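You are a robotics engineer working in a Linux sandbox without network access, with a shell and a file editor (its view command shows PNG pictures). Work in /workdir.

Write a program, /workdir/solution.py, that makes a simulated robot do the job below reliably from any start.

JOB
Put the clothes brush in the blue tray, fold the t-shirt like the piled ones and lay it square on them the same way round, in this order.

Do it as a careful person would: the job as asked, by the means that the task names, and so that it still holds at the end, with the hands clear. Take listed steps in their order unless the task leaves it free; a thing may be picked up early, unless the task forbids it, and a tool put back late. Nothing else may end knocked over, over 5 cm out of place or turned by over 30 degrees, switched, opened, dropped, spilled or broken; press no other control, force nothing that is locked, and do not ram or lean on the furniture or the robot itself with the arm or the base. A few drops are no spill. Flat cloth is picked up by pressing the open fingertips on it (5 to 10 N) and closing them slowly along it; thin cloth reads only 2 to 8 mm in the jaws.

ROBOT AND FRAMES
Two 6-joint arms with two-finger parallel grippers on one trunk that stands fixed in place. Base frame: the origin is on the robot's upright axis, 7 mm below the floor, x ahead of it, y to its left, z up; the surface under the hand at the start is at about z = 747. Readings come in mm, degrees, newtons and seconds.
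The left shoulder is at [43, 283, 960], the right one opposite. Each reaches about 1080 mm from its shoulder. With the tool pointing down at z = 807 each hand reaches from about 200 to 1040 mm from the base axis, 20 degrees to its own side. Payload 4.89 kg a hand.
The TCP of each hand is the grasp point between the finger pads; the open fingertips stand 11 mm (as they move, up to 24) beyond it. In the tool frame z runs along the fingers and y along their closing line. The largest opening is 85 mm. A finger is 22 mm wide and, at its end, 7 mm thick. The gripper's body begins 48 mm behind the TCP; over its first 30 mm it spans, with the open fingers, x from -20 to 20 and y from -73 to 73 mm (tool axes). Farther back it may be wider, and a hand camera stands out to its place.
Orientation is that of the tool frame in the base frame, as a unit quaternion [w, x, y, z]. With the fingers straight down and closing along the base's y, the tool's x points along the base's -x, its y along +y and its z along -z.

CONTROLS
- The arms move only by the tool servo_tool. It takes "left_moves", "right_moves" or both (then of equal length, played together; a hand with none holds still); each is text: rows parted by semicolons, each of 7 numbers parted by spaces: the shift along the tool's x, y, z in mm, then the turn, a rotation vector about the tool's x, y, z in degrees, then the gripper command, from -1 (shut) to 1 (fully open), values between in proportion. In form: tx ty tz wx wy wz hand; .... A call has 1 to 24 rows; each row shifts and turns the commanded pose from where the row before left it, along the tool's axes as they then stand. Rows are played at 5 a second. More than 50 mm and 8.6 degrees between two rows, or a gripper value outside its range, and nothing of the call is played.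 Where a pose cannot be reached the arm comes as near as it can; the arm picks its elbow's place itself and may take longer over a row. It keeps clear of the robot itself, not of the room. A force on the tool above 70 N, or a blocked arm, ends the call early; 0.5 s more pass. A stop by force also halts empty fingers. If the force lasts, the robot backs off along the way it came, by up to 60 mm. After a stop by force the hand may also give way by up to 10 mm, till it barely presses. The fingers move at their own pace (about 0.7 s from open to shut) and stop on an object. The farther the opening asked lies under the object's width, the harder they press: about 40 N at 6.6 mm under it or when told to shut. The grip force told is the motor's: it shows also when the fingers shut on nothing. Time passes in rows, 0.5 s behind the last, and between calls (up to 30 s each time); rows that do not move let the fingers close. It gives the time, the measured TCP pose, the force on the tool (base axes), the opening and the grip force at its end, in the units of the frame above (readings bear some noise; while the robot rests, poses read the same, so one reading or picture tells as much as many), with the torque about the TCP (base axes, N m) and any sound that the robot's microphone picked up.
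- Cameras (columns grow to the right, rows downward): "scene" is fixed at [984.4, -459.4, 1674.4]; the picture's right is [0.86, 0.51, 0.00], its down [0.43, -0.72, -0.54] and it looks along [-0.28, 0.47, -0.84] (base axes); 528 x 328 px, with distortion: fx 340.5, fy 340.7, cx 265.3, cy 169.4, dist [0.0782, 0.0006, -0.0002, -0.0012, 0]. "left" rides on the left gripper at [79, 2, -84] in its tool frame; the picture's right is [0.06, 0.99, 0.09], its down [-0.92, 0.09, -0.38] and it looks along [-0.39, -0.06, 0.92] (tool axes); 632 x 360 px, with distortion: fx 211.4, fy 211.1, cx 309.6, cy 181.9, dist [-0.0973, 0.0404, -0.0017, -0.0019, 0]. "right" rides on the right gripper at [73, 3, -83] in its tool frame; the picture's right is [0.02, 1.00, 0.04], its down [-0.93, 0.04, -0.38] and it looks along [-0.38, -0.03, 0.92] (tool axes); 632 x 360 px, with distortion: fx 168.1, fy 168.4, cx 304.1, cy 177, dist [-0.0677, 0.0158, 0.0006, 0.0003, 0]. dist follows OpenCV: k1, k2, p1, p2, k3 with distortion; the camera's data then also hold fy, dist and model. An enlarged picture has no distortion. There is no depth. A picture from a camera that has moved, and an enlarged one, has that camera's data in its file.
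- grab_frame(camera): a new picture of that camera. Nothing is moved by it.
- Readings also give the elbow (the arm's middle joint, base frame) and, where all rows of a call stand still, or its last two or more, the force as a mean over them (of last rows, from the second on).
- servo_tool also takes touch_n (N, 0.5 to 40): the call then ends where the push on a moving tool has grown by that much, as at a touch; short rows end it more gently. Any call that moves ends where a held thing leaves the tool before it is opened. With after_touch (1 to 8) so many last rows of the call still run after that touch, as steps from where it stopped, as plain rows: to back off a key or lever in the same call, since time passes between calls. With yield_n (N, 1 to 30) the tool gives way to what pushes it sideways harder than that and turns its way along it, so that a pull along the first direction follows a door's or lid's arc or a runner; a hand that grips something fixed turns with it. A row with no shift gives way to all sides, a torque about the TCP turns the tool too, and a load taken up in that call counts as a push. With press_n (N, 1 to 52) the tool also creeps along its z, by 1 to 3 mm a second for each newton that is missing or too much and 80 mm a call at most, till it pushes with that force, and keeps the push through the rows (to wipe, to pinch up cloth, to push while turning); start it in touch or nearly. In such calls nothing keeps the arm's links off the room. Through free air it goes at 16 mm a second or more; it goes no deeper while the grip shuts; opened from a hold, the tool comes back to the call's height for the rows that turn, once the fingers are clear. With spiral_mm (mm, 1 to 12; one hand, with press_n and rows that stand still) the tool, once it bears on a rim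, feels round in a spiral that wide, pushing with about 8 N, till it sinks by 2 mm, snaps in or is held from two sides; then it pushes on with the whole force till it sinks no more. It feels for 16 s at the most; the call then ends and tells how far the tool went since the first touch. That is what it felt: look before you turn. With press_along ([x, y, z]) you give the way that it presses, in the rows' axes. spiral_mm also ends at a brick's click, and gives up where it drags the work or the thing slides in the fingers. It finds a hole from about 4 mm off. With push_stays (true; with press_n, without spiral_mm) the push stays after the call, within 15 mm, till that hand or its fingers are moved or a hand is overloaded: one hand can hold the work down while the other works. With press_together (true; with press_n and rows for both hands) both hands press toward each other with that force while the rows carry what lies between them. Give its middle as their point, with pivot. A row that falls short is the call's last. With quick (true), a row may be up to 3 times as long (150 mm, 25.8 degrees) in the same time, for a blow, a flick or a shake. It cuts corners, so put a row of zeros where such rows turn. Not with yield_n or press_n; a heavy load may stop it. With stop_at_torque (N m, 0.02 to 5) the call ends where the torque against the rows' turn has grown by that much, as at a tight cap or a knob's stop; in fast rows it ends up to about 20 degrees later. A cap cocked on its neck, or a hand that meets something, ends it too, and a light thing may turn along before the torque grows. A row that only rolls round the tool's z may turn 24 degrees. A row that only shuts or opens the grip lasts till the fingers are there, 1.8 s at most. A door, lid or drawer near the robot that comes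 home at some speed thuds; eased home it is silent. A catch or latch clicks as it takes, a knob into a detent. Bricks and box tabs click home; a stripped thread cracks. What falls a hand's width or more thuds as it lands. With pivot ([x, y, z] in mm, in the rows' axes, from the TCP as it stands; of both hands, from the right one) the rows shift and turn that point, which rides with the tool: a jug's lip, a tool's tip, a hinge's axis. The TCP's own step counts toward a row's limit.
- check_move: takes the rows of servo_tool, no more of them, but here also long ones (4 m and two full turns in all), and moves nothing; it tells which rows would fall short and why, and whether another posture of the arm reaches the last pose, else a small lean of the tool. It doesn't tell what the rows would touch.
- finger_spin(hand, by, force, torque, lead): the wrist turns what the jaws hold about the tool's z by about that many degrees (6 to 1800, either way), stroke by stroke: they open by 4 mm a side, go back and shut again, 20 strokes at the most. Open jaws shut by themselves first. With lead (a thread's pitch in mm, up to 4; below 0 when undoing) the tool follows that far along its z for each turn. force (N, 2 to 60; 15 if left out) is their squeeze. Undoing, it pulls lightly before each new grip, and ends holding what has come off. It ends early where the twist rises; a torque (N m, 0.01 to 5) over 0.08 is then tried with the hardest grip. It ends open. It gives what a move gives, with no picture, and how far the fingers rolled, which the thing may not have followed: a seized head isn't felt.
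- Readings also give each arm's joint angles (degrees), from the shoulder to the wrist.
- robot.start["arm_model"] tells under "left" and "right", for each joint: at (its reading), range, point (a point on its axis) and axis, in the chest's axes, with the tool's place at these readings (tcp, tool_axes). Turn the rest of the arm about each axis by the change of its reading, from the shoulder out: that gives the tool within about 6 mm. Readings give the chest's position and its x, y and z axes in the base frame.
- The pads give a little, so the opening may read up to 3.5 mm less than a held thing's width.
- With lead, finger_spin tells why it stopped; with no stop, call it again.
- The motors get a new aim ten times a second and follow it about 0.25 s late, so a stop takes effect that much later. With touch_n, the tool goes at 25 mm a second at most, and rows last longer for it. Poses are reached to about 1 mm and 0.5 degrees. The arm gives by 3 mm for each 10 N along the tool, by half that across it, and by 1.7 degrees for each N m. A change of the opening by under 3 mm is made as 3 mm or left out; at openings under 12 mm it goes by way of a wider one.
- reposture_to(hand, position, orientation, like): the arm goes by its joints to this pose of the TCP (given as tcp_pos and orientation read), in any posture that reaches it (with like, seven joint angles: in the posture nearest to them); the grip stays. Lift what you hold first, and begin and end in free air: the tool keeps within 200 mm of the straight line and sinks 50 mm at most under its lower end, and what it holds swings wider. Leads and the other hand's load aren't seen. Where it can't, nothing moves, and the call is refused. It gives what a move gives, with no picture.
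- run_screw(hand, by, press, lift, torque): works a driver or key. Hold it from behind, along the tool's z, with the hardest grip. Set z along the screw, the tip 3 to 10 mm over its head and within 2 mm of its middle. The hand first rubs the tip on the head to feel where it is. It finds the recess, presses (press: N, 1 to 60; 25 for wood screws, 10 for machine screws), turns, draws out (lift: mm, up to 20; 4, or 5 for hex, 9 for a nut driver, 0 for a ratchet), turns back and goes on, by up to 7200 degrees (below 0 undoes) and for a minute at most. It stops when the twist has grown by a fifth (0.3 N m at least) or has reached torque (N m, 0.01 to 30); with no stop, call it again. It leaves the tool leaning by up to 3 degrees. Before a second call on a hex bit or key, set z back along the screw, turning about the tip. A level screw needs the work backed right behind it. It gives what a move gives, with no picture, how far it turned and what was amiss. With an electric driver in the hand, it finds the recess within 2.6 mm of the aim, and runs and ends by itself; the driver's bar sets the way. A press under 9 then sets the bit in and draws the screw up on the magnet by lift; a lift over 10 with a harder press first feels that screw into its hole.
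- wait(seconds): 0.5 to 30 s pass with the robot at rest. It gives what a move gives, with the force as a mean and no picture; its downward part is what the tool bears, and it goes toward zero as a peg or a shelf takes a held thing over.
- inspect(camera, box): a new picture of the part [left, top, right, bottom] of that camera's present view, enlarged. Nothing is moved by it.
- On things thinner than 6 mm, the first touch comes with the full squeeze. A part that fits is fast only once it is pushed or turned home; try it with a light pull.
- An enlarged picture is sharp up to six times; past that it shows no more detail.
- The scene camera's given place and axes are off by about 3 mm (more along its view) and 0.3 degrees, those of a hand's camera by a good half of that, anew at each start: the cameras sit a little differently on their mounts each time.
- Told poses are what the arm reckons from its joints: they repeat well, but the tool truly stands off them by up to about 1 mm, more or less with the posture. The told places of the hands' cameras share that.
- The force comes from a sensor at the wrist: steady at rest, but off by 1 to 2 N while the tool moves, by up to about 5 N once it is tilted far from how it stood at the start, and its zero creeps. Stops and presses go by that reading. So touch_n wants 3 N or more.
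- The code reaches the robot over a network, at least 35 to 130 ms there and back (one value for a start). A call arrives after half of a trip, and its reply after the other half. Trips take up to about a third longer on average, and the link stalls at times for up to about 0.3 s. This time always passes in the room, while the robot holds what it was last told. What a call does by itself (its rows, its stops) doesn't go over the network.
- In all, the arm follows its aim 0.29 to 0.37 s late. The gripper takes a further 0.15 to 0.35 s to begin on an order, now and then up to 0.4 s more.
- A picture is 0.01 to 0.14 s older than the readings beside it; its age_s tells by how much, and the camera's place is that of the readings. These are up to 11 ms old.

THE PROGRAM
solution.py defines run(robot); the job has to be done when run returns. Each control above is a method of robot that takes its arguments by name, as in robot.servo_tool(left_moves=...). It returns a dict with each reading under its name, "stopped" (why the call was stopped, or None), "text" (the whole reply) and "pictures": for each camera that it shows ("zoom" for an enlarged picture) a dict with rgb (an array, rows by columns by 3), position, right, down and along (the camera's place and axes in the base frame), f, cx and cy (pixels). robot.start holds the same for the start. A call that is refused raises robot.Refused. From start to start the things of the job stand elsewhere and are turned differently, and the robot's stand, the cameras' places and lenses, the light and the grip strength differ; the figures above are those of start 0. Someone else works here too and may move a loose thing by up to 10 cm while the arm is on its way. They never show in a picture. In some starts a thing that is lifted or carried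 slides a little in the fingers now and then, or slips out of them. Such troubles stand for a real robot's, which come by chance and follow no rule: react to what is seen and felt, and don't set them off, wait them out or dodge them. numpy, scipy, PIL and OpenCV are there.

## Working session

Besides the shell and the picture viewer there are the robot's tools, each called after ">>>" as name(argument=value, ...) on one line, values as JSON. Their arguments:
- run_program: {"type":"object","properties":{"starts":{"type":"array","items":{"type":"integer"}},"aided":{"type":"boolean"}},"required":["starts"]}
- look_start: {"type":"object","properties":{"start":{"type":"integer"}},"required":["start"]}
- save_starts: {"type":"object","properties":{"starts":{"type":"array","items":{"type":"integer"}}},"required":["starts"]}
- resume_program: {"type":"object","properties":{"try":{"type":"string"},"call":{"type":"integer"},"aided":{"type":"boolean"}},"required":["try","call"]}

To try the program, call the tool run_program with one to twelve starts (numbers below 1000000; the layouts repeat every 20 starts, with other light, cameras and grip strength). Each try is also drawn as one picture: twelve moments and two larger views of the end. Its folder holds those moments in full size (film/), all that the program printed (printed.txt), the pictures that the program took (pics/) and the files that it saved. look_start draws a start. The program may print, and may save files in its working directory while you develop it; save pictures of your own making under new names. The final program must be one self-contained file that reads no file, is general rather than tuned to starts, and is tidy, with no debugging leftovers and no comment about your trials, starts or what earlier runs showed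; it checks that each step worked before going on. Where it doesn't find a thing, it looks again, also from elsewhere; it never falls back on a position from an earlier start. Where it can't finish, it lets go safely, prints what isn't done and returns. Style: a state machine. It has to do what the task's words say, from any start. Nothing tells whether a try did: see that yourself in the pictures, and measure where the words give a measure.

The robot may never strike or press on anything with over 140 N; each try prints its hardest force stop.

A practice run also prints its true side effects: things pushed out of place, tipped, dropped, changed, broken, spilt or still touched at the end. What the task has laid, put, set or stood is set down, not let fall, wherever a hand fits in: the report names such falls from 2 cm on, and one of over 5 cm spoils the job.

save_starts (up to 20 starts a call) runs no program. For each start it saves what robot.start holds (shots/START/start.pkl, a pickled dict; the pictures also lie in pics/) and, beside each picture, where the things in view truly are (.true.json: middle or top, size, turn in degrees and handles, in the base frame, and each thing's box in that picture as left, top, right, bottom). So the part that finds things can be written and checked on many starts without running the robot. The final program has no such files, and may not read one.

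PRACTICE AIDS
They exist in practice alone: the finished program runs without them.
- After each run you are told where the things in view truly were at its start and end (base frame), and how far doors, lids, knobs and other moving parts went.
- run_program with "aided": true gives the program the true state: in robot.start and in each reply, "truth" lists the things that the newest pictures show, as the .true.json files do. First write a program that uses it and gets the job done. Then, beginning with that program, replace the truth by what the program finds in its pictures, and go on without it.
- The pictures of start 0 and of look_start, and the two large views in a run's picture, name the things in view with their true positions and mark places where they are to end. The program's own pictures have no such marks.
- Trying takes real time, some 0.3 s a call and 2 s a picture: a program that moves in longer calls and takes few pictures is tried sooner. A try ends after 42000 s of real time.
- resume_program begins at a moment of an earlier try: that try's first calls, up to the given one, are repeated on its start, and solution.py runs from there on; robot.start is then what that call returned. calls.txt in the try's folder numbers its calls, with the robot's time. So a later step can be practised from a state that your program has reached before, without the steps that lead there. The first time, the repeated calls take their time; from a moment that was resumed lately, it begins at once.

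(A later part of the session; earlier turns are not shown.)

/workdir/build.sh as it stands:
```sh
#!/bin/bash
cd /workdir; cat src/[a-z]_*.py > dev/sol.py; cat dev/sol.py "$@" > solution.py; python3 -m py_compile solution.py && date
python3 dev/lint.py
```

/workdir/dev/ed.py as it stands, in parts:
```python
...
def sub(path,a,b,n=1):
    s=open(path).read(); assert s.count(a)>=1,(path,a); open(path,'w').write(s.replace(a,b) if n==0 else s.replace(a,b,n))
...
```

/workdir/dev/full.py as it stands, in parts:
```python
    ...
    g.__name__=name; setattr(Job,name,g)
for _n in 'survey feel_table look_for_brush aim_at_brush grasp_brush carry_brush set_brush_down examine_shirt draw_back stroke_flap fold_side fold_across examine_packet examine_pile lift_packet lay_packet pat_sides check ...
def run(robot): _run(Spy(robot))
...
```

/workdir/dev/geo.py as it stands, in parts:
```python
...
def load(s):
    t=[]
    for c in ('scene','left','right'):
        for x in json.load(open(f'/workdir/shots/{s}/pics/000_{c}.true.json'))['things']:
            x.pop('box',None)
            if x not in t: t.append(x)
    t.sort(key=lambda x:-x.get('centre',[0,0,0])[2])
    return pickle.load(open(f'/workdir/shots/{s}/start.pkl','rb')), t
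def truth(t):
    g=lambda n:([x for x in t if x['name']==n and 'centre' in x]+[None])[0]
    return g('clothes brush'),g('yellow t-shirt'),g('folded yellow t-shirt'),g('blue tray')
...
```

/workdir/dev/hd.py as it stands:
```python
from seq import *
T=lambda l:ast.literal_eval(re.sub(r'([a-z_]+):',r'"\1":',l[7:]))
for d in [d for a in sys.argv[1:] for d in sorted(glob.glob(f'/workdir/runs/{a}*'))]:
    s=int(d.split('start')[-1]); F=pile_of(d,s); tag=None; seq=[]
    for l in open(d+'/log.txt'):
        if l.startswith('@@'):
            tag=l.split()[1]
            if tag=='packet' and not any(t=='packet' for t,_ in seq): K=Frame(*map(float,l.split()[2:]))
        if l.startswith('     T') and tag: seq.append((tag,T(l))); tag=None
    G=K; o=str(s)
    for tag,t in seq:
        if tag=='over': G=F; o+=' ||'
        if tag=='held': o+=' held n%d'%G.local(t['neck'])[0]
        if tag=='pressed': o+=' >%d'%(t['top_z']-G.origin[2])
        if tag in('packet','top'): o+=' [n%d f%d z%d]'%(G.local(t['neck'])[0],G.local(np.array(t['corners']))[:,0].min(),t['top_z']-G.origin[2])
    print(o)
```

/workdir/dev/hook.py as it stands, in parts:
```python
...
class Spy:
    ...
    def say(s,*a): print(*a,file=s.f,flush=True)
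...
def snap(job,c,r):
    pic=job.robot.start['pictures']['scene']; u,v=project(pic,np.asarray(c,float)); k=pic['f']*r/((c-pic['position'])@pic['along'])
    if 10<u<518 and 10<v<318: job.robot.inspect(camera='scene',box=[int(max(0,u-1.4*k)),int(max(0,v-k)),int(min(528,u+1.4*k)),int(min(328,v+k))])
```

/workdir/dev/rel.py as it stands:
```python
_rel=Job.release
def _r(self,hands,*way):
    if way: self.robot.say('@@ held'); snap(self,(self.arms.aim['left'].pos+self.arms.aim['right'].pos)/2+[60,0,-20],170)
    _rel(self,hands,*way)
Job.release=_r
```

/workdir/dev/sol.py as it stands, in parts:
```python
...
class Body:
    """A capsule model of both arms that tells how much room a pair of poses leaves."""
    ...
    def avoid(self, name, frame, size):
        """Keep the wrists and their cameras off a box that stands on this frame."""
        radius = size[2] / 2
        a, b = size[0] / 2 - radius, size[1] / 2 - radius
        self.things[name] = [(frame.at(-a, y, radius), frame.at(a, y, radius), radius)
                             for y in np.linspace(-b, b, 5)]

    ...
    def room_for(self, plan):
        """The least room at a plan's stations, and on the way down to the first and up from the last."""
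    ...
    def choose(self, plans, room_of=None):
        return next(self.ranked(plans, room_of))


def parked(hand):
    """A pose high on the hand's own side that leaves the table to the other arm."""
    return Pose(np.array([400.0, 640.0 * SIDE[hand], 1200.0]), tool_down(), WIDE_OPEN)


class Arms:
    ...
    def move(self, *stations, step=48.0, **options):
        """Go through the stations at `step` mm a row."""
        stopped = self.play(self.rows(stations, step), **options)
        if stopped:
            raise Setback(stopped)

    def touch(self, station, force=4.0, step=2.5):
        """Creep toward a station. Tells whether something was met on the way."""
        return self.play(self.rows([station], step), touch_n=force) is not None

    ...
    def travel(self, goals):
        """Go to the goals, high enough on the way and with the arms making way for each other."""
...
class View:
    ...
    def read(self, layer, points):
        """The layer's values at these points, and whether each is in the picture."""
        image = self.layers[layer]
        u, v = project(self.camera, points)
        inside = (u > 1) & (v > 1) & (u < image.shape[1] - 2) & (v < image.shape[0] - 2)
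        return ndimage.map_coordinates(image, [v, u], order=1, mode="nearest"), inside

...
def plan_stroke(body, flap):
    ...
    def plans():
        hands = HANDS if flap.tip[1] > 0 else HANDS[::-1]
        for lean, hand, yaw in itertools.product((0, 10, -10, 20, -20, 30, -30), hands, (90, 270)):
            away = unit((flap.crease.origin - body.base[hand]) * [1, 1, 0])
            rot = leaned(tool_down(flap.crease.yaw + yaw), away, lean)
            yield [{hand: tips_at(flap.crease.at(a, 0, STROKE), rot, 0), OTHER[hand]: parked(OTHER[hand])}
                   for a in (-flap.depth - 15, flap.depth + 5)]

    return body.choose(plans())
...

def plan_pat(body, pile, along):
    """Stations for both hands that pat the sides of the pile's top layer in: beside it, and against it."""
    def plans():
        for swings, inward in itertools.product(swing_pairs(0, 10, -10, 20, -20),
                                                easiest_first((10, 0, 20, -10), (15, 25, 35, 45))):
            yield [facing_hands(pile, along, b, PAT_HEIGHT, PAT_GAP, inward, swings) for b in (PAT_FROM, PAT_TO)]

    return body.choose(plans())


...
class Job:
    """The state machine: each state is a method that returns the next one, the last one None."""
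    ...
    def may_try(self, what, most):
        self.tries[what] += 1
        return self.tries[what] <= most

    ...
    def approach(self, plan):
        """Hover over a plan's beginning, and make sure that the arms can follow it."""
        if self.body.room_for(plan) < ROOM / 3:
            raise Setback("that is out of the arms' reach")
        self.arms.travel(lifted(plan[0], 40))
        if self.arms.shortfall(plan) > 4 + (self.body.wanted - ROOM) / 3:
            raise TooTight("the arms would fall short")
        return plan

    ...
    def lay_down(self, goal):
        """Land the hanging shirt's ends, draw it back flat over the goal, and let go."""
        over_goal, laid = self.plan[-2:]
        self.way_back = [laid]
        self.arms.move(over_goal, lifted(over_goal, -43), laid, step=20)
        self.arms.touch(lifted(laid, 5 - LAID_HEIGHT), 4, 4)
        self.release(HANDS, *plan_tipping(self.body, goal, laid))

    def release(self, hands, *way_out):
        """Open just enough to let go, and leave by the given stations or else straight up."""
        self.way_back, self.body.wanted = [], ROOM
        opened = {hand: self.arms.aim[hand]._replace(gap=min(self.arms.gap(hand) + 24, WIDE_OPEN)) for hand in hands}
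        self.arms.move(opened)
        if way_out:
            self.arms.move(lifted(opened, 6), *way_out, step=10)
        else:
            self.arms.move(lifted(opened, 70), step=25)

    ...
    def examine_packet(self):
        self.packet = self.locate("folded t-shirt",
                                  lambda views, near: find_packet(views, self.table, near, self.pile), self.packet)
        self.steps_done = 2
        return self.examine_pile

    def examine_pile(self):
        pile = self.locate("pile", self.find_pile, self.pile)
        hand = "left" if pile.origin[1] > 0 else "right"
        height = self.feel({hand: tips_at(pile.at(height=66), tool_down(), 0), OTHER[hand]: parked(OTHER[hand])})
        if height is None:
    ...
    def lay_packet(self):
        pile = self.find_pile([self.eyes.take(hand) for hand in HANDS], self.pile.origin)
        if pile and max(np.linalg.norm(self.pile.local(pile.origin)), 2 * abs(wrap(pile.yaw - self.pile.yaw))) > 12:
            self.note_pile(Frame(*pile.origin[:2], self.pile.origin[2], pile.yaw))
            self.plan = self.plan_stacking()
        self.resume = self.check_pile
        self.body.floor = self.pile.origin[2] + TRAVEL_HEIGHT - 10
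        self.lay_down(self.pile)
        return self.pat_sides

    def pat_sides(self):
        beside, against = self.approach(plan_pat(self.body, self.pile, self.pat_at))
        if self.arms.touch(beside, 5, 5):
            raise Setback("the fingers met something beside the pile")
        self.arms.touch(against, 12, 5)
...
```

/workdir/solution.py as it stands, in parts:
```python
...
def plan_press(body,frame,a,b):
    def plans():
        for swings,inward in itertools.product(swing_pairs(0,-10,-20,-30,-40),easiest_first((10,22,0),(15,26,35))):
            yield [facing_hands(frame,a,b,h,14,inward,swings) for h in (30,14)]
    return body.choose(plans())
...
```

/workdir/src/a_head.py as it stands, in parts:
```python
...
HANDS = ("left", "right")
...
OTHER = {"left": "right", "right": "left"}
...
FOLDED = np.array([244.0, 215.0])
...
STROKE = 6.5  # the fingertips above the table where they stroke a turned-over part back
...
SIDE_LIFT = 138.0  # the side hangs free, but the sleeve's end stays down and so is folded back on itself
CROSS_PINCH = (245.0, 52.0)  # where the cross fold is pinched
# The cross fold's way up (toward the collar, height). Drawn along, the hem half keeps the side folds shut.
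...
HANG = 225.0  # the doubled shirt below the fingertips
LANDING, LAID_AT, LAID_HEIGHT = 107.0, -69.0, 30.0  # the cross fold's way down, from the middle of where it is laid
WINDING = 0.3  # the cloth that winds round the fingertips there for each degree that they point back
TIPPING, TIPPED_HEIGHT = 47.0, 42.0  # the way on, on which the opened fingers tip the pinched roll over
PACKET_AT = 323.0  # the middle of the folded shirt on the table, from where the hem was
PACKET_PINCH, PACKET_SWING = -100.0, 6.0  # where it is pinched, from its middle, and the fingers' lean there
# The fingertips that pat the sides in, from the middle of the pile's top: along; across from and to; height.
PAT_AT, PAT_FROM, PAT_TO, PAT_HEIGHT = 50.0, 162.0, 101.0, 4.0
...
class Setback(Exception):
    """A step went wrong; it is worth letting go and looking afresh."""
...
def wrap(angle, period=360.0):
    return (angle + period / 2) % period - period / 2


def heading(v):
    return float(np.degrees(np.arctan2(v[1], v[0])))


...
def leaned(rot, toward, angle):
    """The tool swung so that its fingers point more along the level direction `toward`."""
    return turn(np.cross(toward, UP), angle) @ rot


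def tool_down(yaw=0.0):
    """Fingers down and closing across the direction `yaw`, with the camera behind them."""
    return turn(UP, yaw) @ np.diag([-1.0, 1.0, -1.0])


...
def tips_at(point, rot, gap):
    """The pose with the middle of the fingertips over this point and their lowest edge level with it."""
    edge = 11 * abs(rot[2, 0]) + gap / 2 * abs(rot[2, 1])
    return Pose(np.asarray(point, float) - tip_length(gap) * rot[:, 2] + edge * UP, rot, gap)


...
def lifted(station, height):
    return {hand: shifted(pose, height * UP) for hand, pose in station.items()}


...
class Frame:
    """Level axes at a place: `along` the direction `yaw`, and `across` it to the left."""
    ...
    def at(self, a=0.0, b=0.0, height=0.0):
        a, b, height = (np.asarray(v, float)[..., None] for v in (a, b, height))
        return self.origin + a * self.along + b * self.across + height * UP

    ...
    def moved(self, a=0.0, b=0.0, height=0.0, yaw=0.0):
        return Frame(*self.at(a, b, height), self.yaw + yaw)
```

View /workdir/dev/sheet.png

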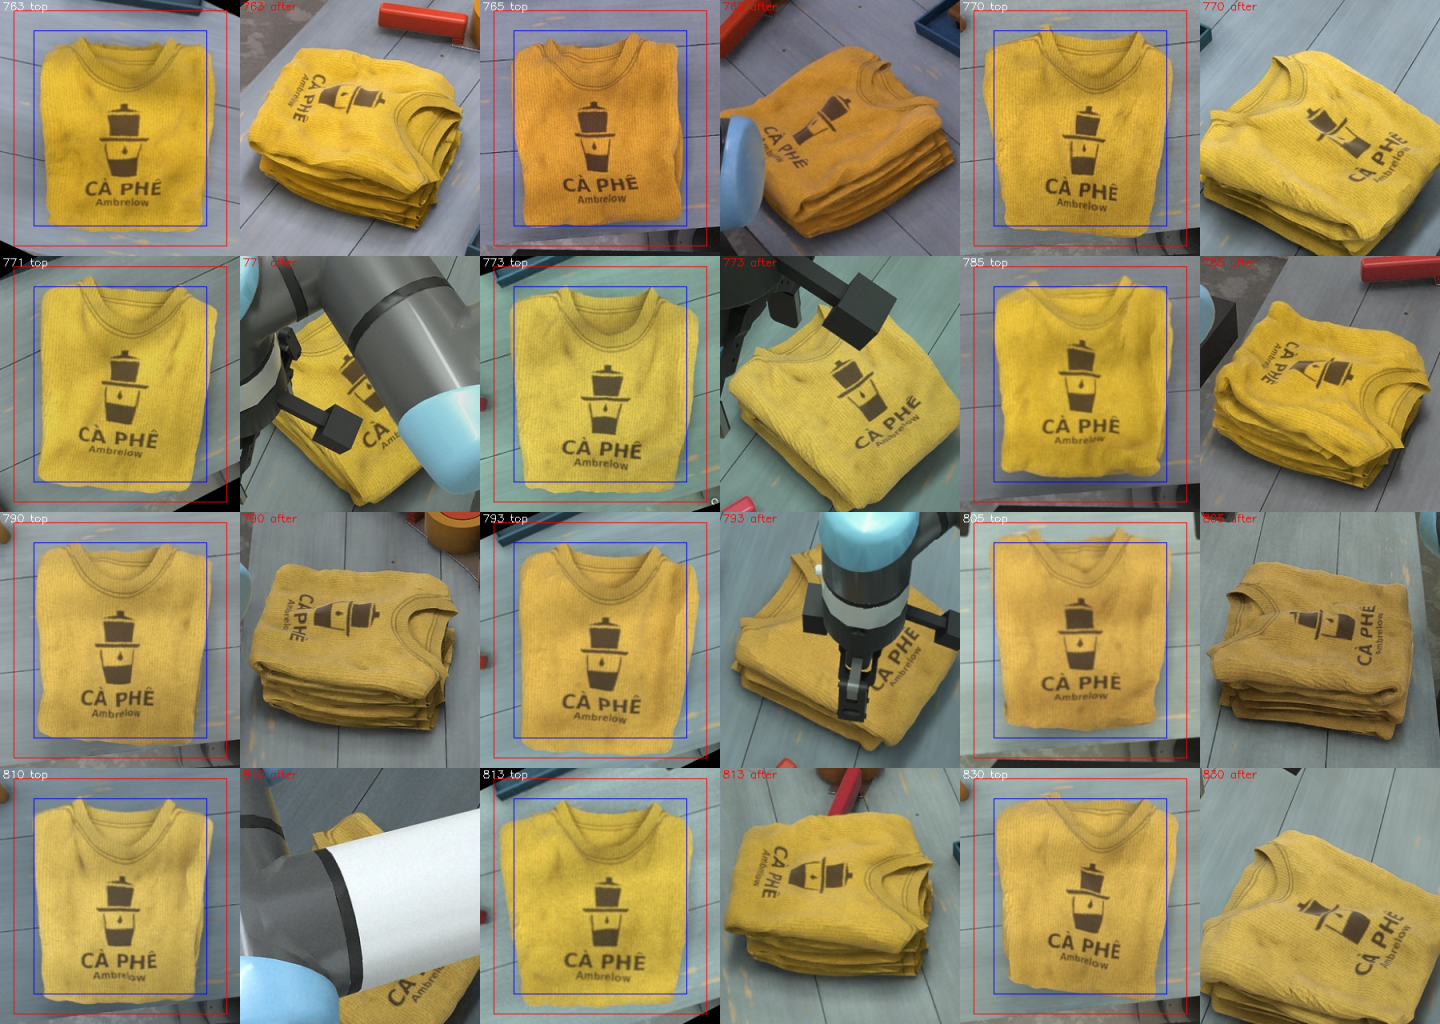

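```bash
cd /workdir/dev && python3 - <<'E'
from ed import *
sub('src/a_head.py','CROSS_PINCH = (245.0, 52.0)','CROSS_PINCH = (248.0, 52.0)')
sub('src/a_head.py','LANDING, LAID_AT, LAID_HEIGHT = 107.0, -69.0, 30.0','LANDING, LAID_AT, LAID_HEIGHT = 104.0, -72.0, 30.0')
sub('src/a_head.py','PACKET_AT = 323.0','PACKET_AT = 329.0')
sub('src/a_head.py','# The fingertips that pat the sides in,',
 'PRESS_ON_TABLE, PRESS_ON_PILE, PRESS_ACROSS = -98.0, -90.0, 76.0  # where the cross fold is pressed flat, from there\n# The fingertips that pat the sides in,')
sub('src/e_plan.py','def plan_pat(body, pile, along):','''def plan_press(body, fold):
    """Stations for one hand with its shut fingertips on either end of the cross fold."""
    def plans():
        hands = HANDS if fold.origin[1] > 0 else HANDS[::-1]
        for lean, hand, yaw in itertools.product((0, -10, -20, -30), hands, (90, 270, 0)):
            rot = leaned(tool_down(fold.yaw + yaw), fold.along, lean)
            yield [{hand: tips_at(fold.at(0, side * PRESS_ACROSS, 35), rot, 0)} for side in (1, -1)]

    return body.choose(plans())


def plan_pat(body, pile, along):''')
sub('src/e_plan.py','''            yield [{hand: tips_at(flap.crease.at(a, 0, STROKE), rot, 0), OTHER[hand]: parked(OTHER[hand])}
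                   for a in (-flap.depth - 15, flap.depth + 5)]
''','''            yield [{hand: tips_at(flap.crease.at(a, 0, STROKE), rot, 0)} for a in (-flap.depth - 15, flap.depth + 5)]
''')
sub('src/g_job.py','''        """Hover over a plan's beginning, and make sure that the arms can follow it."""''','''        """Hover over a plan's beginning, with an idle hand parked, and make sure that the arms can follow it."""''')
sub('src/g_job.py','''        self.arms.travel(lifted(plan[0], 40))
''','''        self.arms.travel({**{hand: parked(hand) for hand in HANDS}, **lifted(plan[0], 40)})
''')
sub('src/g_job.py','''    def release(self, hands, *way_out):''','''    def press_flat(self, fold):
        for station in self.approach(plan_press(self.body, fold)):
            self.arms.move(lifted(station, 40), step=30)
            self.arms.move(station, step=10)
            if not self.arms.touch(lifted(station, -45), 9, 3):
                raise Setback("I can't feel the fold")
            self.arms.move(lifted(station, 40), step=15)

    def release(self, hands, *way_out):''')
sub('src/g_job.py','''        self.steps_done = 2
        return self.examine_pile
''','''        self.steps_done = 2
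        return self.press_on_table if self.may_try("press", 1) else self.examine_pile

    def press_on_table(self):
        self.press_flat(self.packet.moved(PRESS_ON_TABLE))
        return self.examine_packet
''')
sub('src/g_job.py','''        self.lay_down(self.pile)
        return self.pat_sides
''','''        self.lay_down(self.pile)
        return self.press_on_pile

    def press_on_pile(self):
        self.press_flat(self.pile.moved(PRESS_ON_PILE))
        return self.pat_sides
''')
s=open('hook.py').read().replace('lay_packet pat_sides','lay_packet press_on_table press_on_pile pat_sides'); open('hook.py','w').write(s)
E
cat > var.py <<'E'
PEEK=False
_pf=Job.press_flat
def _p(self,fold):
    if self.resume==self.check_pile: self.robot.say('@@ laid'); snap(self,fold.at(60,0,20),170)
    _pf(self,fold)
Job.press_flat=_p
E
sed -i "s/if tag in('packet','top'): o+=/if tag in('packet','top','laid'): o+=/" hd.py
cd .. && ./build.sh dev/hook.py dev/full.py dev/rel.py dev/var.py && cd dev && cat > tq.py <<'E'
import geo,numpy as np,sys
from sol import *
for s in range(20):
    st,tr=geo.load(s)[:2]; T=geo.truth(tr); p=T[2]; F=Frame(*p['centre'][:2],p['foot_top_z'][1],p['yaw']+90)
    sh=[t for t in T if isinstance(t,dict) and t.get('name')=='yellow t-shirt']; table=F.origin[2]-62; n=np.array(sh[0]['neck'])
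    K=Frame(n[0]-160,n[1],table,0)
    b=Body(st); b.floor=table+120; b.avoid('pile',F.moved(height=-62),[*FOLDED,67]); o=str(s)
    for G in (K.moved(PRESS_ON_TABLE),F.moved(PRESS_ON_PILE)):
        plan=plan_press(b,G); (h,q),=plan[0].items()
        o+=' | %s lean %d cam %d room %d'%(h,np.degrees(np.arccos(-q.rot[2,2])),wrap(heading(q.rot[:,0])-G.yaw),b.room_for(plan)); b.floor=F.origin[2]+110
    print(o)
E
python3 tq.py
```

```text
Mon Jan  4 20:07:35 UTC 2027
0 | right lean 0 cam -90 room 120 | left lean 0 cam -90 room 120
1 | right lean 0 cam -90 room 120 | left lean 0 cam -90 room 59
2 | right lean 0 cam -90 room 120 | left lean 0 cam -90 room 99
3 | right lean 0 cam -90 room 120 | left lean 0 cam -90 room 119
4 | right lean 0 cam -90 room 120 | left lean 0 cam -90 room 73
5 | left lean 0 cam -90 room 120 | left lean 9 cam 90 room 71
6 | right lean 0 cam -90 room 120 | left lean 0 cam -90 room 72
7 | right lean 0 cam -90 room 120 | left lean 0 cam -90 room 59
8 | right lean 0 cam -90 room 120 | left lean 0 cam -90 room 104
9 | right lean 0 cam -90 room 120 | left lean 9 cam -90 room 93
10 | right lean 0 cam -90 room 120 | left lean 10 cam -90 room 70
11 | left lean 0 cam -90 room 120 | left lean 9 cam -90 room 89
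12 | right lean 0 cam -90 room 120 | left lean 0 cam -90 room 97
13 | right lean 0 cam -90 room 120 | left lean 0 cam -89 room 79
14 | right lean 0 cam -90 room 120 | left lean 0 cam -90 room 116
15 | right lean 0 cam -90 room 120 | left lean 0 cam -90 room 120
16 | right lean 0 cam -90 room 120 | left lean 0 cam -90 room 120
17 | right lean 0 cam -90 room 120 | left lean 0 cam -90 room 108
18 | right lean 0 cam -90 room 120 | left lean 0 cam -90 room 120
19 | right lean 0 cam -90 room 120 | left lean 0 cam -90 room 120Traceback (most recent call last):
  File "<stdin>", line 54, in <module>
FileNotFoundError: [Errno 2] No such file or directory: 'hook.py'
```

```bash
cd /workdir && sed -i 's/lay_packet pat_sides/lay_packet press_on_table press_on_pile pat_sides/' dev/hook.py && ./build.sh dev/hook.py dev/full.py dev/rel.py dev/var.py && grep -c press_on_pile solution.py
```

```text
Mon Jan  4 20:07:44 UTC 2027
2
```

>>> run_program(starts=[841,843,844,845,846,850,851,852,853,857,865,873], aided=true)

```text
start 841: the program ran to its end; ended at 266 s after 162 calls; force stops 0; side effects: none; picture: runs/043_start841/film.png
truly, at the start (base frame, mm): clothes brush middle [291.0, -325.0, 751.0], turned -26.0 degrees; blue tray top [641.0, 346.0, 738.0], turned -107.0 degrees; yellow t-shirt middle [484.0, -92.0, 737.0], its own corners (two of the hem, then the upper outer ends) [[231.0, 101.0, 736.0], [224.0, -263.0, 736.0], [610.0, -361.0, 736.0], [530.0, -5.0, 747.0]], the middle of its top edge [710.0, -89.0, 736.0], 98% lying open; blue tray middle [641.0, 346.0, 746.0], turned -107.0 degrees; folded yellow t-shirt middle [395.0, 313.0, 786.0], turned -114.0 degrees; folded yellow t-shirt middle [394.0, 306.0, 765.0], turned -113.0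 degrees; folded yellow t-shirt middle [402.0, 311.0, 744.0], turned -115.0 degrees
truly, at the end (base frame, mm): clothes brush middle [641.0, 343.0, 756.0], turned -106.0 degrees; blue tray top [641.0, 346.0, 738.0], turned -107.0 degrees; yellow t-shirt middle [384.0, 313.0, 810.0], its own corners (two of the hem, then the upper outer ends) [[499.0, 309.0, 800.0], [465.0, 215.0, 801.0], [429.0, 282.0, 802.0], [430.0, 305.0, 805.0]], the middle of its top edge [494.0, 263.0, 798.0], 27% lying open; red tape gun middle [406.0, 690.0, 763.0], turned -24.0 degrees
real 2267

start 843: the program ran to its end; ended at 311 s after 179 calls; force stops 0; side effects: none; picture: runs/043_start843/film.png
truly, at the start (base frame, mm): clothes brush middle [592.0, -329.0, 759.0], turned 4.0 degrees; blue tray top [745.0, 353.0, 745.0], turned -80.0 degrees; yellow t-shirt middle [635.0, -106.0, 744.0], its own corners (two of the hem, then the upper outer ends) [[357.0, 38.0, 743.0], [401.0, -322.0, 744.0], [739.0, -219.0, 772.0], [732.0, 174.0, 743.0]], the middle of its top edge [858.0, -86.0, 743.0], 98% lying open; folded yellow t-shirt middle [501.0, 292.0, 793.0], turned -71.0 degrees; folded yellow t-shirt middle [507.0, 293.0, 772.0], turned -70.0 degrees; folded yellow t-shirt middle [511.0, 300.0, 751.0], turned -72.0 degrees; blue tray middle [745.0, 353.0, 753.0], turned -80.0 degrees
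truly, at the end (base frame, mm): clothes brush middle [744.0, 354.0, 764.0], turned -79.0 degrees; blue tray top [745.0, 353.0, 745.0], turned -80.0 degrees; yellow t-shirt middle [497.0, 285.0, 816.0], its own corners (two of the hem, then the upper outer ends) [[593.0, 386.0, 808.0], [617.0, 286.0, 818.0], [553.0, 263.0, 812.0], [532.0, 309.0, 808.0]], the middle of its top edge [607.0, 307.0, 819.0], 28% lying open; red tape gun middle [495.0, 601.0, 770.0], turned 27.0 degrees
truly, parts that move: brown carton back bottom flap turns from 90 (shut) to 0 (open) degrees: 0 at the start, 0 to 0 on the way, 0 at the end
real 2569

start 844: the program ran to its end; ended at 267 s after 160 calls; force stops 0; side effects: none; picture: runs/043_start844/film.png
truly, at the start (base frame, mm): clothes brush middle [508.0, -327.0, 762.0], turned 164.0 degrees; blue tray top [699.0, 394.0, 749.0], turned -73.0 degrees; yellow t-shirt middle [550.0, -46.0, 748.0], its own corners (two of the hem, then the upper outer ends) [[394.0, 40.0, 769.0], [285.0, -221.0, 747.0], [670.0, -322.0, 747.0], [681.0, 227.0, 747.0]], the middle of its top edge [773.0, -49.0, 746.0], 100% lying open; blue tray middle [699.0, 394.0, 757.0], turned -73.0 degrees; folded yellow t-shirt middle [426.0, 337.0, 797.0], turned -87.0 degrees; folded yellow t-shirt middle [432.0, 335.0, 776.0], turned -86.0 degrees; folded yellow t-shirt middle [437.0, 340.0, 755.0], turned -88.0 degrees
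truly, at the end (base frame, mm): clothes brush middle [700.0, 393.0, 767.0], turned 107.0 degrees; blue tray top [699.0, 394.0, 749.0], turned -73.0 degrees; yellow t-shirt middle [417.0, 337.0, 822.0], its own corners (two of the hem, then the upper outer ends) [[529.0, 370.0, 810.0], [514.0, 303.0, 815.0], [461.0, 327.0, 812.0], [458.0, 344.0, 812.0]], the middle of its top edge [536.0, 342.0, 809.0], 26% lying open
truly, parts that move: brown carton right bottom flap turns from 90 (shut) to 0 (open) degrees: -0 at the start, -0 to -0 on the way, -0 at the end; brown carton back wall turns from 90 (shut) to 0 (open) degrees: 178 at the start, 178 to 178 on the way, 178 at the end; brown carton back top flap turns from 90 (shut) to 0 (open) degrees: 0 at the start, 0 to 0 on the way, 0 at the end; brown carton back bottom flap turns from 90 (shut) to 0 (open) degrees: 0 at the start, 0 to 0 on the way, 0 at the end
real 2392

start 845: the program ran to its end; ended at 263 s after 158 calls; force stops 0; side effects: none; picture: runs/043_start845/film.png
truly, at the start (base frame, mm): clothes brush middle [475.0, -207.0, 767.0], turned 19.0 degrees; blue tray top [632.0, 501.0, 754.0], turned -77.0 degrees; yellow t-shirt middle [518.0, 45.0, 752.0], its own corners (two of the hem, then the upper outer ends) [[245.0, 201.0, 751.0], [281.0, -162.0, 752.0], [679.0, -208.0, 751.0], [625.0, 324.0, 757.0]], the middle of its top edge [692.0, 52.0, 771.0], 99% lying open; blue tray middle [632.0, 501.0, 761.0], turned -77.0 degrees; folded yellow t-shirt middle [345.0, 429.0, 801.0], turned -89.0 degrees; folded yellow t-shirt middle [348.0, 420.0, 780.0], turned -88.0 degrees; folded yellow t-shirt middle [353.0, 425.0, 760.0], turned -90.0 degrees
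truly, at the end (base frame, mm): clothes brush middle [628.0, 497.0, 772.0], turned -77.0 degrees; blue tray top [632.0, 501.0, 754.0], turned -77.0 degrees; yellow t-shirt middle [340.0, 426.0, 824.0], its own corners (two of the hem, then the upper outer ends) [[441.0, 461.0, 818.0], [438.0, 375.0, 816.0], [393.0, 412.0, 816.0], [370.0, 422.0, 816.0]], the middle of its top edge [464.0, 437.0, 813.0], 27% lying open
truly, parts that move: brown carton back wall turns from 90 (shut) to 0 (open) degrees: 178 at the start, 178 to 178 on the way, 178 at the end; brown carton back bottom flap turns from 90 (shut) to 0 (open) degrees: 0 at the start, 0 to 0 on the way, 0 at the end
real 2367

start 846: the program ran to its end; ended at 267 s after 151 calls; force stops 0; side effects: none; picture: runs/043_start846/film.png
truly, at the start (base frame, mm): clothes brush middle [530.0, -329.0, 753.0], turned -16.0 degrees; blue tray top [672.0, 417.0, 739.0], turned -81.0 degrees; yellow t-shirt middle [551.0, -49.0, 738.0], its own corners (two of the hem, then the upper outer ends) [[271.0, 100.0, 737.0], [345.0, -206.0, 737.0], [708.0, -307.0, 736.0], [645.0, 237.0, 737.0]], the middle of its top edge [772.0, -24.0, 737.0], 100% lying open; folded yellow t-shirt middle [430.0, 349.0, 787.0], turned -91.0 degrees; folded yellow t-shirt middle [433.0, 338.0, 766.0], turned -90.0 degrees; folded yellow t-shirt middle [438.0, 342.0, 745.0], turned -92.0 degrees; blue tray middle [672.0, 417.0, 747.0], turned -81.0 degrees
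truly, at the end (base frame, mm): clothes brush middle [674.0, 414.0, 758.0], turned -81.0 degrees; blue tray top [672.0, 417.0, 739.0], turned -81.0 degrees; yellow t-shirt middle [428.0, 343.0, 810.0], its own corners (two of the hem, then the upper outer ends) [[533.0, 361.0, 803.0], [536.0, 278.0, 802.0], [472.0, 321.0, 802.0], [470.0, 364.0, 808.0]], the middle of its top edge [545.0, 331.0, 800.0], 26% lying open; red tape gun middle [393.0, 640.0, 764.0], turned 42.0 degrees
truly, parts that move: brown carton back top flap turns from 90 (shut) to 0 (open) degrees: 0 at the start, 0 to 0 on the way, 0 at the end; brown carton back wall turns from 90 (shut) to 0 (open) degrees: 178 at the start, 178 to 178 on the way, 178 at the end
real 2473

start 850: the program ran to its end; ended at 258 s after 152 calls; force stops 0; side effects: none; picture: runs/043_start850/film.png
truly, at the start (base frame, mm): clothes brush middle [428.0, -295.0, 756.0], turned -27.0 degrees; blue tray top [668.0, 399.0, 743.0], turned -90.0 degrees; yellow t-shirt middle [508.0, -15.0, 742.0], its own corners (two of the hem, then the upper outer ends) [[241.0, 154.0, 740.0], [258.0, -210.0, 741.0], [641.0, -236.0, 756.0], [625.0, 262.0, 741.0]], the middle of its top edge [729.0, -10.0, 740.0], 100% lying open; blue tray middle [668.0, 399.0, 751.0], turned -90.0 degrees; folded yellow t-shirt middle [360.0, 420.0, 791.0], turned -94.0 degrees; folded yellow t-shirt middle [362.0, 409.0, 770.0], turned -93.0 degrees; folded yellow t-shirt middle [368.0, 413.0, 749.0], turned -96.0 degrees
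truly, at the end (base frame, mm): clothes brush middle [673.0, 400.0, 761.0], turned 89.0 degrees; blue tray top [668.0, 399.0, 743.0], turned -90.0 degrees; yellow t-shirt middle [360.0, 423.0, 815.0], its own corners (two of the hem, then the upper outer ends) [[480.0, 456.0, 807.0], [480.0, 340.0, 806.0], [384.0, 418.0, 806.0], [391.0, 448.0, 806.0]], the middle of its top edge [476.0, 426.0, 811.0], 27% lying open; red tape gun middle [459.0, 720.0, 768.0], turned -42.0 degrees
truly, parts that move: brown carton back wall turns from 90 (shut) to 0 (open) degrees: 178 at the start, 178 to 178 on the way, 178 at the end; brown carton back bottom flap turns from 90 (shut) to 0 (open) degrees: 0 at the start, 0 to 0 on the way, 0 at the end
real 2478

start 851: the program ran to its end; ended at 276 s after 160 calls; force stops 0; side effects: none; picture: runs/043_start851/film.png
truly, at the start (base frame, mm): clothes brush middle [367.0, -206.0, 754.0], turned -9.0 degrees; blue tray top [692.0, 428.0, 741.0], turned -95.0 degrees; yellow t-shirt middle [529.0, 21.0, 739.0], its own corners (two of the hem, then the upper outer ends) [[269.0, 203.0, 738.0], [408.0, -15.0, 751.0], [650.0, -257.0, 739.0], [656.0, 291.0, 739.0]], the middle of its top edge [750.0, 16.0, 738.0], 100% lying open; blue tray middle [692.0, 428.0, 749.0], turned -95.0 degrees; folded yellow t-shirt middle [421.0, 418.0, 789.0], turned -115.0 degrees; folded yellow t-shirt middle [420.0, 412.0, 768.0], turned -114.0 degrees; folded yellow t-shirt middle [428.0, 417.0, 747.0], turned -117.0 degrees; red tape gun middle [448.0, 707.0, 766.0], turned 11.0 degrees
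truly, at the end (base frame, mm): clothes brush middle [694.0, 428.0, 759.0], turned 85.0 degrees; blue tray top [692.0, 428.0, 741.0], turned -95.0 degrees; yellow t-shirt middle [410.0, 420.0, 813.0], its own corners (two of the hem, then the upper outer ends) [[532.0, 405.0, 808.0], [487.0, 322.0, 803.0], [443.0, 382.0, 806.0], [455.0, 427.0, 804.0]], the middle of its top edge [504.0, 362.0, 811.0], 26% lying open; red tape gun middle [448.0, 707.0, 766.0], turned 11.0 degrees
truly, parts that move: brown carton right bottom flap turns from 90 (shut) to 0 (open) degrees: -0 at the start, -0 to -0 on the way, -0 at the end
real 2446

start 852: the program ran to its end; ended at 250 s after 151 calls; force stops 0; side effects: none; picture: runs/043_start852/film.png
truly, at the start (base frame, mm): clothes brush middle [534.0, -315.0, 754.0], turned 0.0 degrees; blue tray top [759.0, 350.0, 741.0], turned -68.0 degrees; yellow t-shirt middle [638.0, -72.0, 739.0], its own corners (two of the hem, then the upper outer ends) [[362.0, 85.0, 738.0], [397.0, -278.0, 739.0], [790.0, -333.0, 739.0], [738.0, 213.0, 739.0]], the middle of its top edge [861.0, -51.0, 738.0], 100% lying open; folded yellow t-shirt middle [486.0, 350.0, 788.0], turned -54.0 degrees; folded yellow t-shirt middle [493.0, 345.0, 767.0], turned -53.0 degrees; folded yellow t-shirt middle [494.0, 354.0, 747.0], turned -56.0 degrees; blue tray middle [759.0, 350.0, 748.0], turned -68.0 degrees
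truly, at the end (base frame, mm): clothes brush middle [765.0, 345.0, 759.0], turned -69.0 degrees; blue tray top [759.0, 350.0, 741.0], turned -68.0 degrees; yellow t-shirt middle [494.0, 347.0, 811.0], its own corners (two of the hem, then the upper outer ends) [[525.0, 468.0, 802.0], [594.0, 388.0, 804.0], [528.0, 383.0, 808.0], [528.0, 394.0, 806.0]], the middle of its top edge [602.0, 396.0, 801.0], 29% lying open
real 2201

start 853: the program ran to its end; ended at 270 s after 160 calls; force stops 0; side effects: none; picture: runs/043_start853/film.png
truly, at the start (base frame, mm): clothes brush middle [335.0, -276.0, 766.0], turned 7.0 degrees; blue tray top [706.0, 414.0, 753.0], turned -88.0 degrees; yellow t-shirt middle [505.0, -19.0, 752.0], its own corners (two of the hem, then the upper outer ends) [[264.0, 180.0, 751.0], [236.0, -183.0, 751.0], [537.0, -154.0, 772.0], [658.0, 238.0, 751.0]], the middle of its top edge [728.0, -45.0, 751.0], 99% lying open; folded yellow t-shirt middle [449.0, 433.0, 801.0], turned -112.0 degrees; blue tray middle [706.0, 414.0, 761.0], turned -88.0 degrees; folded yellow t-shirt middle [448.0, 420.0, 780.0], turned -110.0 degrees; folded yellow t-shirt middle [455.0, 426.0, 759.0], turned -113.0 degrees
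truly, at the end (base frame, mm): clothes brush middle [707.0, 415.0, 771.0], turned 92.0 degrees; blue tray top [706.0, 414.0, 753.0], turned -88.0 degrees; yellow t-shirt middle [449.0, 428.0, 824.0], its own corners (two of the hem, then the upper outer ends) [[554.0, 415.0, 822.0], [531.0, 340.0, 818.0], [483.0, 402.0, 816.0], [496.0, 424.0, 816.0]], the middle of its top edge [559.0, 376.0, 808.0], 28% lying open
truly, parts that move: brown carton back bottom flap turns from 90 (shut) to 0 (open) degrees: 0 at the start, 0 to 0 on the way, 0 at the end; brown carton back wall turns from 90 (shut) to 0 (open) degrees: 178 at the start, 178 to 178 on the way, 178 at the end; brown carton back top flap turns from 90 (shut) to 0 (open) degrees: 0 at the start, 0 to 0 on the way, 0 at the end
real 2343

start 857: the program ran to its end; ended at 279 s after 169 calls; force stops 0; side effects: none; picture: runs/043_start857/film.png
truly, at the start (base frame, mm): clothes brush middle [445.0, -416.0, 752.0], turned -11.0 degrees; blue tray top [765.0, 241.0, 739.0], turned -80.0 degrees; yellow t-shirt middle [581.0, -156.0, 737.0], its own corners (two of the hem, then the upper outer ends) [[331.0, 40.0, 736.0], [312.0, -325.0, 738.0], [693.0, -437.0, 737.0], [721.0, 112.0, 737.0]], the middle of its top edge [804.0, -168.0, 736.0], 100% lying open; folded yellow t-shirt middle [473.0, 259.0, 787.0], turned -84.0 degrees; folded yellow t-shirt middle [479.0, 258.0, 766.0], turned -83.0 degrees; folded yellow t-shirt middle [485.0, 265.0, 745.0], turned -86.0 degrees; blue tray middle [765.0, 241.0, 747.0], turned -80.0 degrees
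truly, at the end (base frame, mm): clothes brush middle [767.0, 241.0, 757.0], turned -80.0 degrees; blue tray top [765.0, 241.0, 739.0], turned -80.0 degrees; yellow t-shirt middle [466.0, 258.0, 811.0], its own corners (two of the hem, then the upper outer ends) [[579.0, 299.0, 802.0], [566.0, 221.0, 801.0], [500.0, 257.0, 802.0], [495.0, 269.0, 802.0]], the middle of its top edge [585.0, 267.0, 798.0], 27% lying open
truly, parts that move: brown carton back wall turns from 90 (shut) to 0 (open) degrees: 178 at the start, 178 to 178 on the way, 178 at the end; brown carton back top flap turns from 90 (shut) to 0 (open) degrees: 0 at the start, 0 to 0 on the way, 0 at the end; brown carton back bottom flap turns from 90 (shut) to 0 (open) degrees: 0 at the start, 0 to 0 on the way, 0 at the end
real 2359

start 865: the program ran to its end; ended at 280 s after 181 calls; force stops 0; side effects: none; picture: runs/043_start865/film.png
truly, at the start (base frame, mm): clothes brush middle [475.0, -207.0, 767.0], turned 19.0 degrees; blue tray top [632.0, 501.0, 754.0], turned -77.0 degrees; yellow t-shirt middle [518.0, 45.0, 752.0], its own corners (two of the hem, then the upper outer ends) [[245.0, 201.0, 751.0], [281.0, -162.0, 752.0], [679.0, -208.0, 751.0], [625.0, 324.0, 757.0]], the middle of its top edge [692.0, 52.0, 771.0], 99% lying open; blue tray middle [632.0, 501.0, 761.0], turned -77.0 degrees; folded yellow t-shirt middle [345.0, 429.0, 801.0], turned -89.0 degrees; folded yellow t-shirt middle [348.0, 420.0, 780.0], turned -88.0 degrees; folded yellow t-shirt middle [353.0, 425.0, 760.0], turned -90.0 degrees
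truly, at the end (base frame, mm): clothes brush middle [634.0, 501.0, 772.0], turned -77.0 degrees; blue tray top [632.0, 501.0, 754.0], turned -77.0 degrees; yellow t-shirt middle [338.0, 429.0, 825.0], its own corners (two of the hem, then the upper outer ends) [[447.0, 473.0, 815.0], [424.0, 387.0, 816.0], [390.0, 420.0, 816.0], [380.0, 440.0, 817.0]], the middle of its top edge [457.0, 423.0, 813.0], 27% lying open
truly, parts that move: brown carton back wall turns from 90 (shut) to 0 (open) degrees: 178 at the start, 178 to 178 on the way, 178 at the end; brown carton back bottom flap turns from 90 (shut) to 0 (open) degrees: 0 at the start, 0 to 0 on the way, 0 at the end
carry_brush: stopped in row 1 (left hand): the held thing left the tool; the commanded pose is now the measured one
real 2171

start 873: the program ran to its end; ended at 291 s after 180 calls; force stops 0; side effects: none; picture: runs/043_start873/film.png
truly, at the start (base frame, mm): clothes brush middle [335.0, -276.0, 766.0], turned 7.0 degrees; blue tray top [706.0, 414.0, 753.0], turned -88.0 degrees; yellow t-shirt middle [505.0, -19.0, 752.0], its own corners (two of the hem, then the upper outer ends) [[264.0, 180.0, 751.0], [236.0, -183.0, 751.0], [537.0, -154.0, 772.0], [658.0, 238.0, 751.0]], the middle of its top edge [728.0, -45.0, 751.0], 99% lying open; folded yellow t-shirt middle [449.0, 433.0, 801.0], turned -112.0 degrees; folded yellow t-shirt middle [448.0, 420.0, 780.0], turned -110.0 degrees; folded yellow t-shirt middle [455.0, 426.0, 759.0], turned -113.0 degrees; blue tray middle [706.0, 414.0, 761.0], turned -88.0 degrees
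truly, at the end (base frame, mm): clothes brush middle [707.0, 418.0, 771.0], turned 91.0 degrees; blue tray top [706.0, 414.0, 753.0], turned -88.0 degrees; yellow t-shirt middle [443.0, 436.0, 823.0], its own corners (two of the hem, then the upper outer ends) [[553.0, 411.0, 816.0], [528.0, 361.0, 816.0], [481.0, 414.0, 815.0], [486.0, 431.0, 816.0]], the middle of its top edge [551.0, 394.0, 813.0], 27% lying open
truly, parts that move: brown carton back bottom flap turns from 90 (shut) to 0 (open) degrees: 0 at the start, 0 to 0 on the way, 0 at the end; brown carton back wall turns from 90 (shut) to 0 (open) degrees: 178 at the start, 178 to 178 on the way, 178 at the end; brown carton back top flap turns from 90 (shut) to 0 (open) degrees: 0 at the start, 0 to 0 on the way, 0 at the end
carry_brush: stopped in row 1 (left hand): the held thing left the tool; the commanded pose is now the measured one
real 2530
```

```bash
cd /workdir/dev; python3 hd.py 043; python3 vw.py 043 | cut -c1-4,20-; python3 pk.py top,after 043 | sed -E 's/.*\| top/top/'; python3 -c "
import cv2; i=cv2.imread('sheet.png'); cv2.imwrite('sheet.png',cv2.resize(i,None,fx=.8,fy=.8,interpolation=cv2.INTER_AREA))"; grep "touch_n': 9" ../runs/043_start845/log.txt | cut -c1-110
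```

```text
841 held n124 [n118 f-106 z47] [n119 f-110 z38] || held n121 [n110 f-115 z43] [n111 f-119 z40]
843 held n115 [n105 f-129 z42] [n104 f-133 z41] || held n105 [n104 f-117 z39] [n104 f-124 z39] [n103 f-124 z39] [n103 f-124 z39]
844 held n122 [n124 f-97 z42] [n124 f-101 z42] || held n106 [n109 f-109 z43] [n109 f-117 z39]
845 held n128 [n124 f-110 z43] [n124 f-112 z37] || held n119 [n119 f-107 z46] [n119 f-112 z35]
846 held n121 [n124 f-95 z36] [n124 f-99 z35] || held n114 [n115 f-106 z37] [n115 f-111 z37]
850 held n118 [n119 f-100 z44] [n119 f-106 z44] || held n114 [n115 f-105 z38] [n114 f-110 z38]
851 held n110 [n116 f-97 z44] [n116 f-97 z44] || held n101 [n99 f-112 z42] [n99 f-111 z39]
852 held n120 [n111 f-113 z46] [n111 f-122 z38] || held n119 [n120 f-98 z36] [n120 f-103 z36]
853 held n123 [n119 f-106 z44] [n119 f-116 z37] || held n121 [n121 f-102 z37] [n123 f-111 z37]
857 held n119 [n120 f-100 z39] [n120 f-107 z39] || held n110 [n110 f-106 z38] [n111 f-120 z38]
865 held n122 [n122 f-97 z40] [n122 f-102 z39] || held n113 [n110 f-112 z48] [n111 f-113 z39]
873 held n114 [n114 f-102 z42] [n114 f-106 z40] || held n109 [n109 f-110 z44] [n109 f-114 z37]
841  | pk L258(-127..131) W220(-112..108) 191/205/220 | top L253(-128..125) W220(-121..99) 188/205/219
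843  | pk L263(-135..128) W221(-114..107) 199/205/219 | top L254(-129..125) W231(-128..103) 201/220/232
844  | pk L244(-112..132) W218(-108..110) 188/200/219 | top L247(-128..119) W216(-109..107) 196/209/216
845  | pk L257(-123..134) W222(-114..108) 190/208/221 | top L246(-126..120) W220(-116..104) 185/204/221
846  | pk L243(-112..131) W231(-113..118) 185/208/230 | top L233(-114..119) W207(-112..95) 189/195/206
850 4 | pk L245(-111..134) W215(-111..104) 192/203/216 | top L241(-109..132) W214(-103..111) 196/202/212
851  | pk L234(-105..129) W233(-107..126) 187/206/234 | top L245(-124..121) W212(-110..102) 193/203/208
852  | pk L257(-134..123) W257(-130..127) 204/225/250 | top L241(-107..134) W227(-120..107) 197/219/226
853  | pk L249(-120..129) W222(-116..106) 192/204/221 | top L248(-116..132) W214(-112..102) 194/203/210
857  | pk L240(-112..128) W223(-109..114) 190/204/218 | top L236(-118..118) W215(-110..105) 196/203/212
865  | pk L247(-114..133) W229(-109..120) 197/207/226 | top L248(-126..122) W219(-116..103) 197/207/216
873  | pk L239(-117..122) W215(-112..103) 196/203/216 | top L236(-117..119) W207(-101..106) 198/202/206
top a-119 b-111..96 neck(111 -6) hem(97 38)(104 -62) top40
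top a-124 b-108..100 neck(104 -21) hem(116 58)(106 -44) top39
top a-117 b-103..100 neck(109 -2) hem(104 27)(85 -40) top39
top a-112 b-104..104 neck(119 6) hem(97 30)(92 -56) top35
top a-111 b-105..93 neck(115 -16) hem(103 14)(107 -69) top37
top a-110 b-103..97 neck(114 14) hem(116 44)(124 -72) top38
top a-111 b-96..96 neck(99 -14) hem(105 37)(101 -57) top39
top a-103 b-126..112 neck(121 -31) hem(101 73)(110 -33) top36
top a-111 b-108..97 neck(123 -12) hem(104 23)(111 -56) top37
top a-120 b-101..101 neck(111 -2) hem(108 31)(88 -46) top38
top a-113 b-106..106 neck(112 -8) hem(103 42)(78 -43) top39
top a-114 b-89..98 neck(109 2) hem(105 19)(100 -37) top37
#101 servo {'touch_n': 9} real=1389 t=161.7 | l [483.7,110.2,782.4] F[-0.5,0.0,4.0] g0.0/34.2 stopped in row 1
#105 servo {'touch_n': 9} real=1463 t=170.5 | l [494.3,-40.1,782.1] F[-0.1,0.3,3.9] g0.0/34.3 stopped in row 1
#141 servo {'touch_n': 9} real=2193 t=231.4 | l [254.9,500.8,844.9] F[-0.9,-0.7,3.6] g0.0/30.9 stopped in row 
#145 servo {'touch_n': 9} real=2283 t=240.1 | l [258.8,347.8,844.5] F[-1.3,-0.4,4.0] g0.0/30.5 stopped in row 
```

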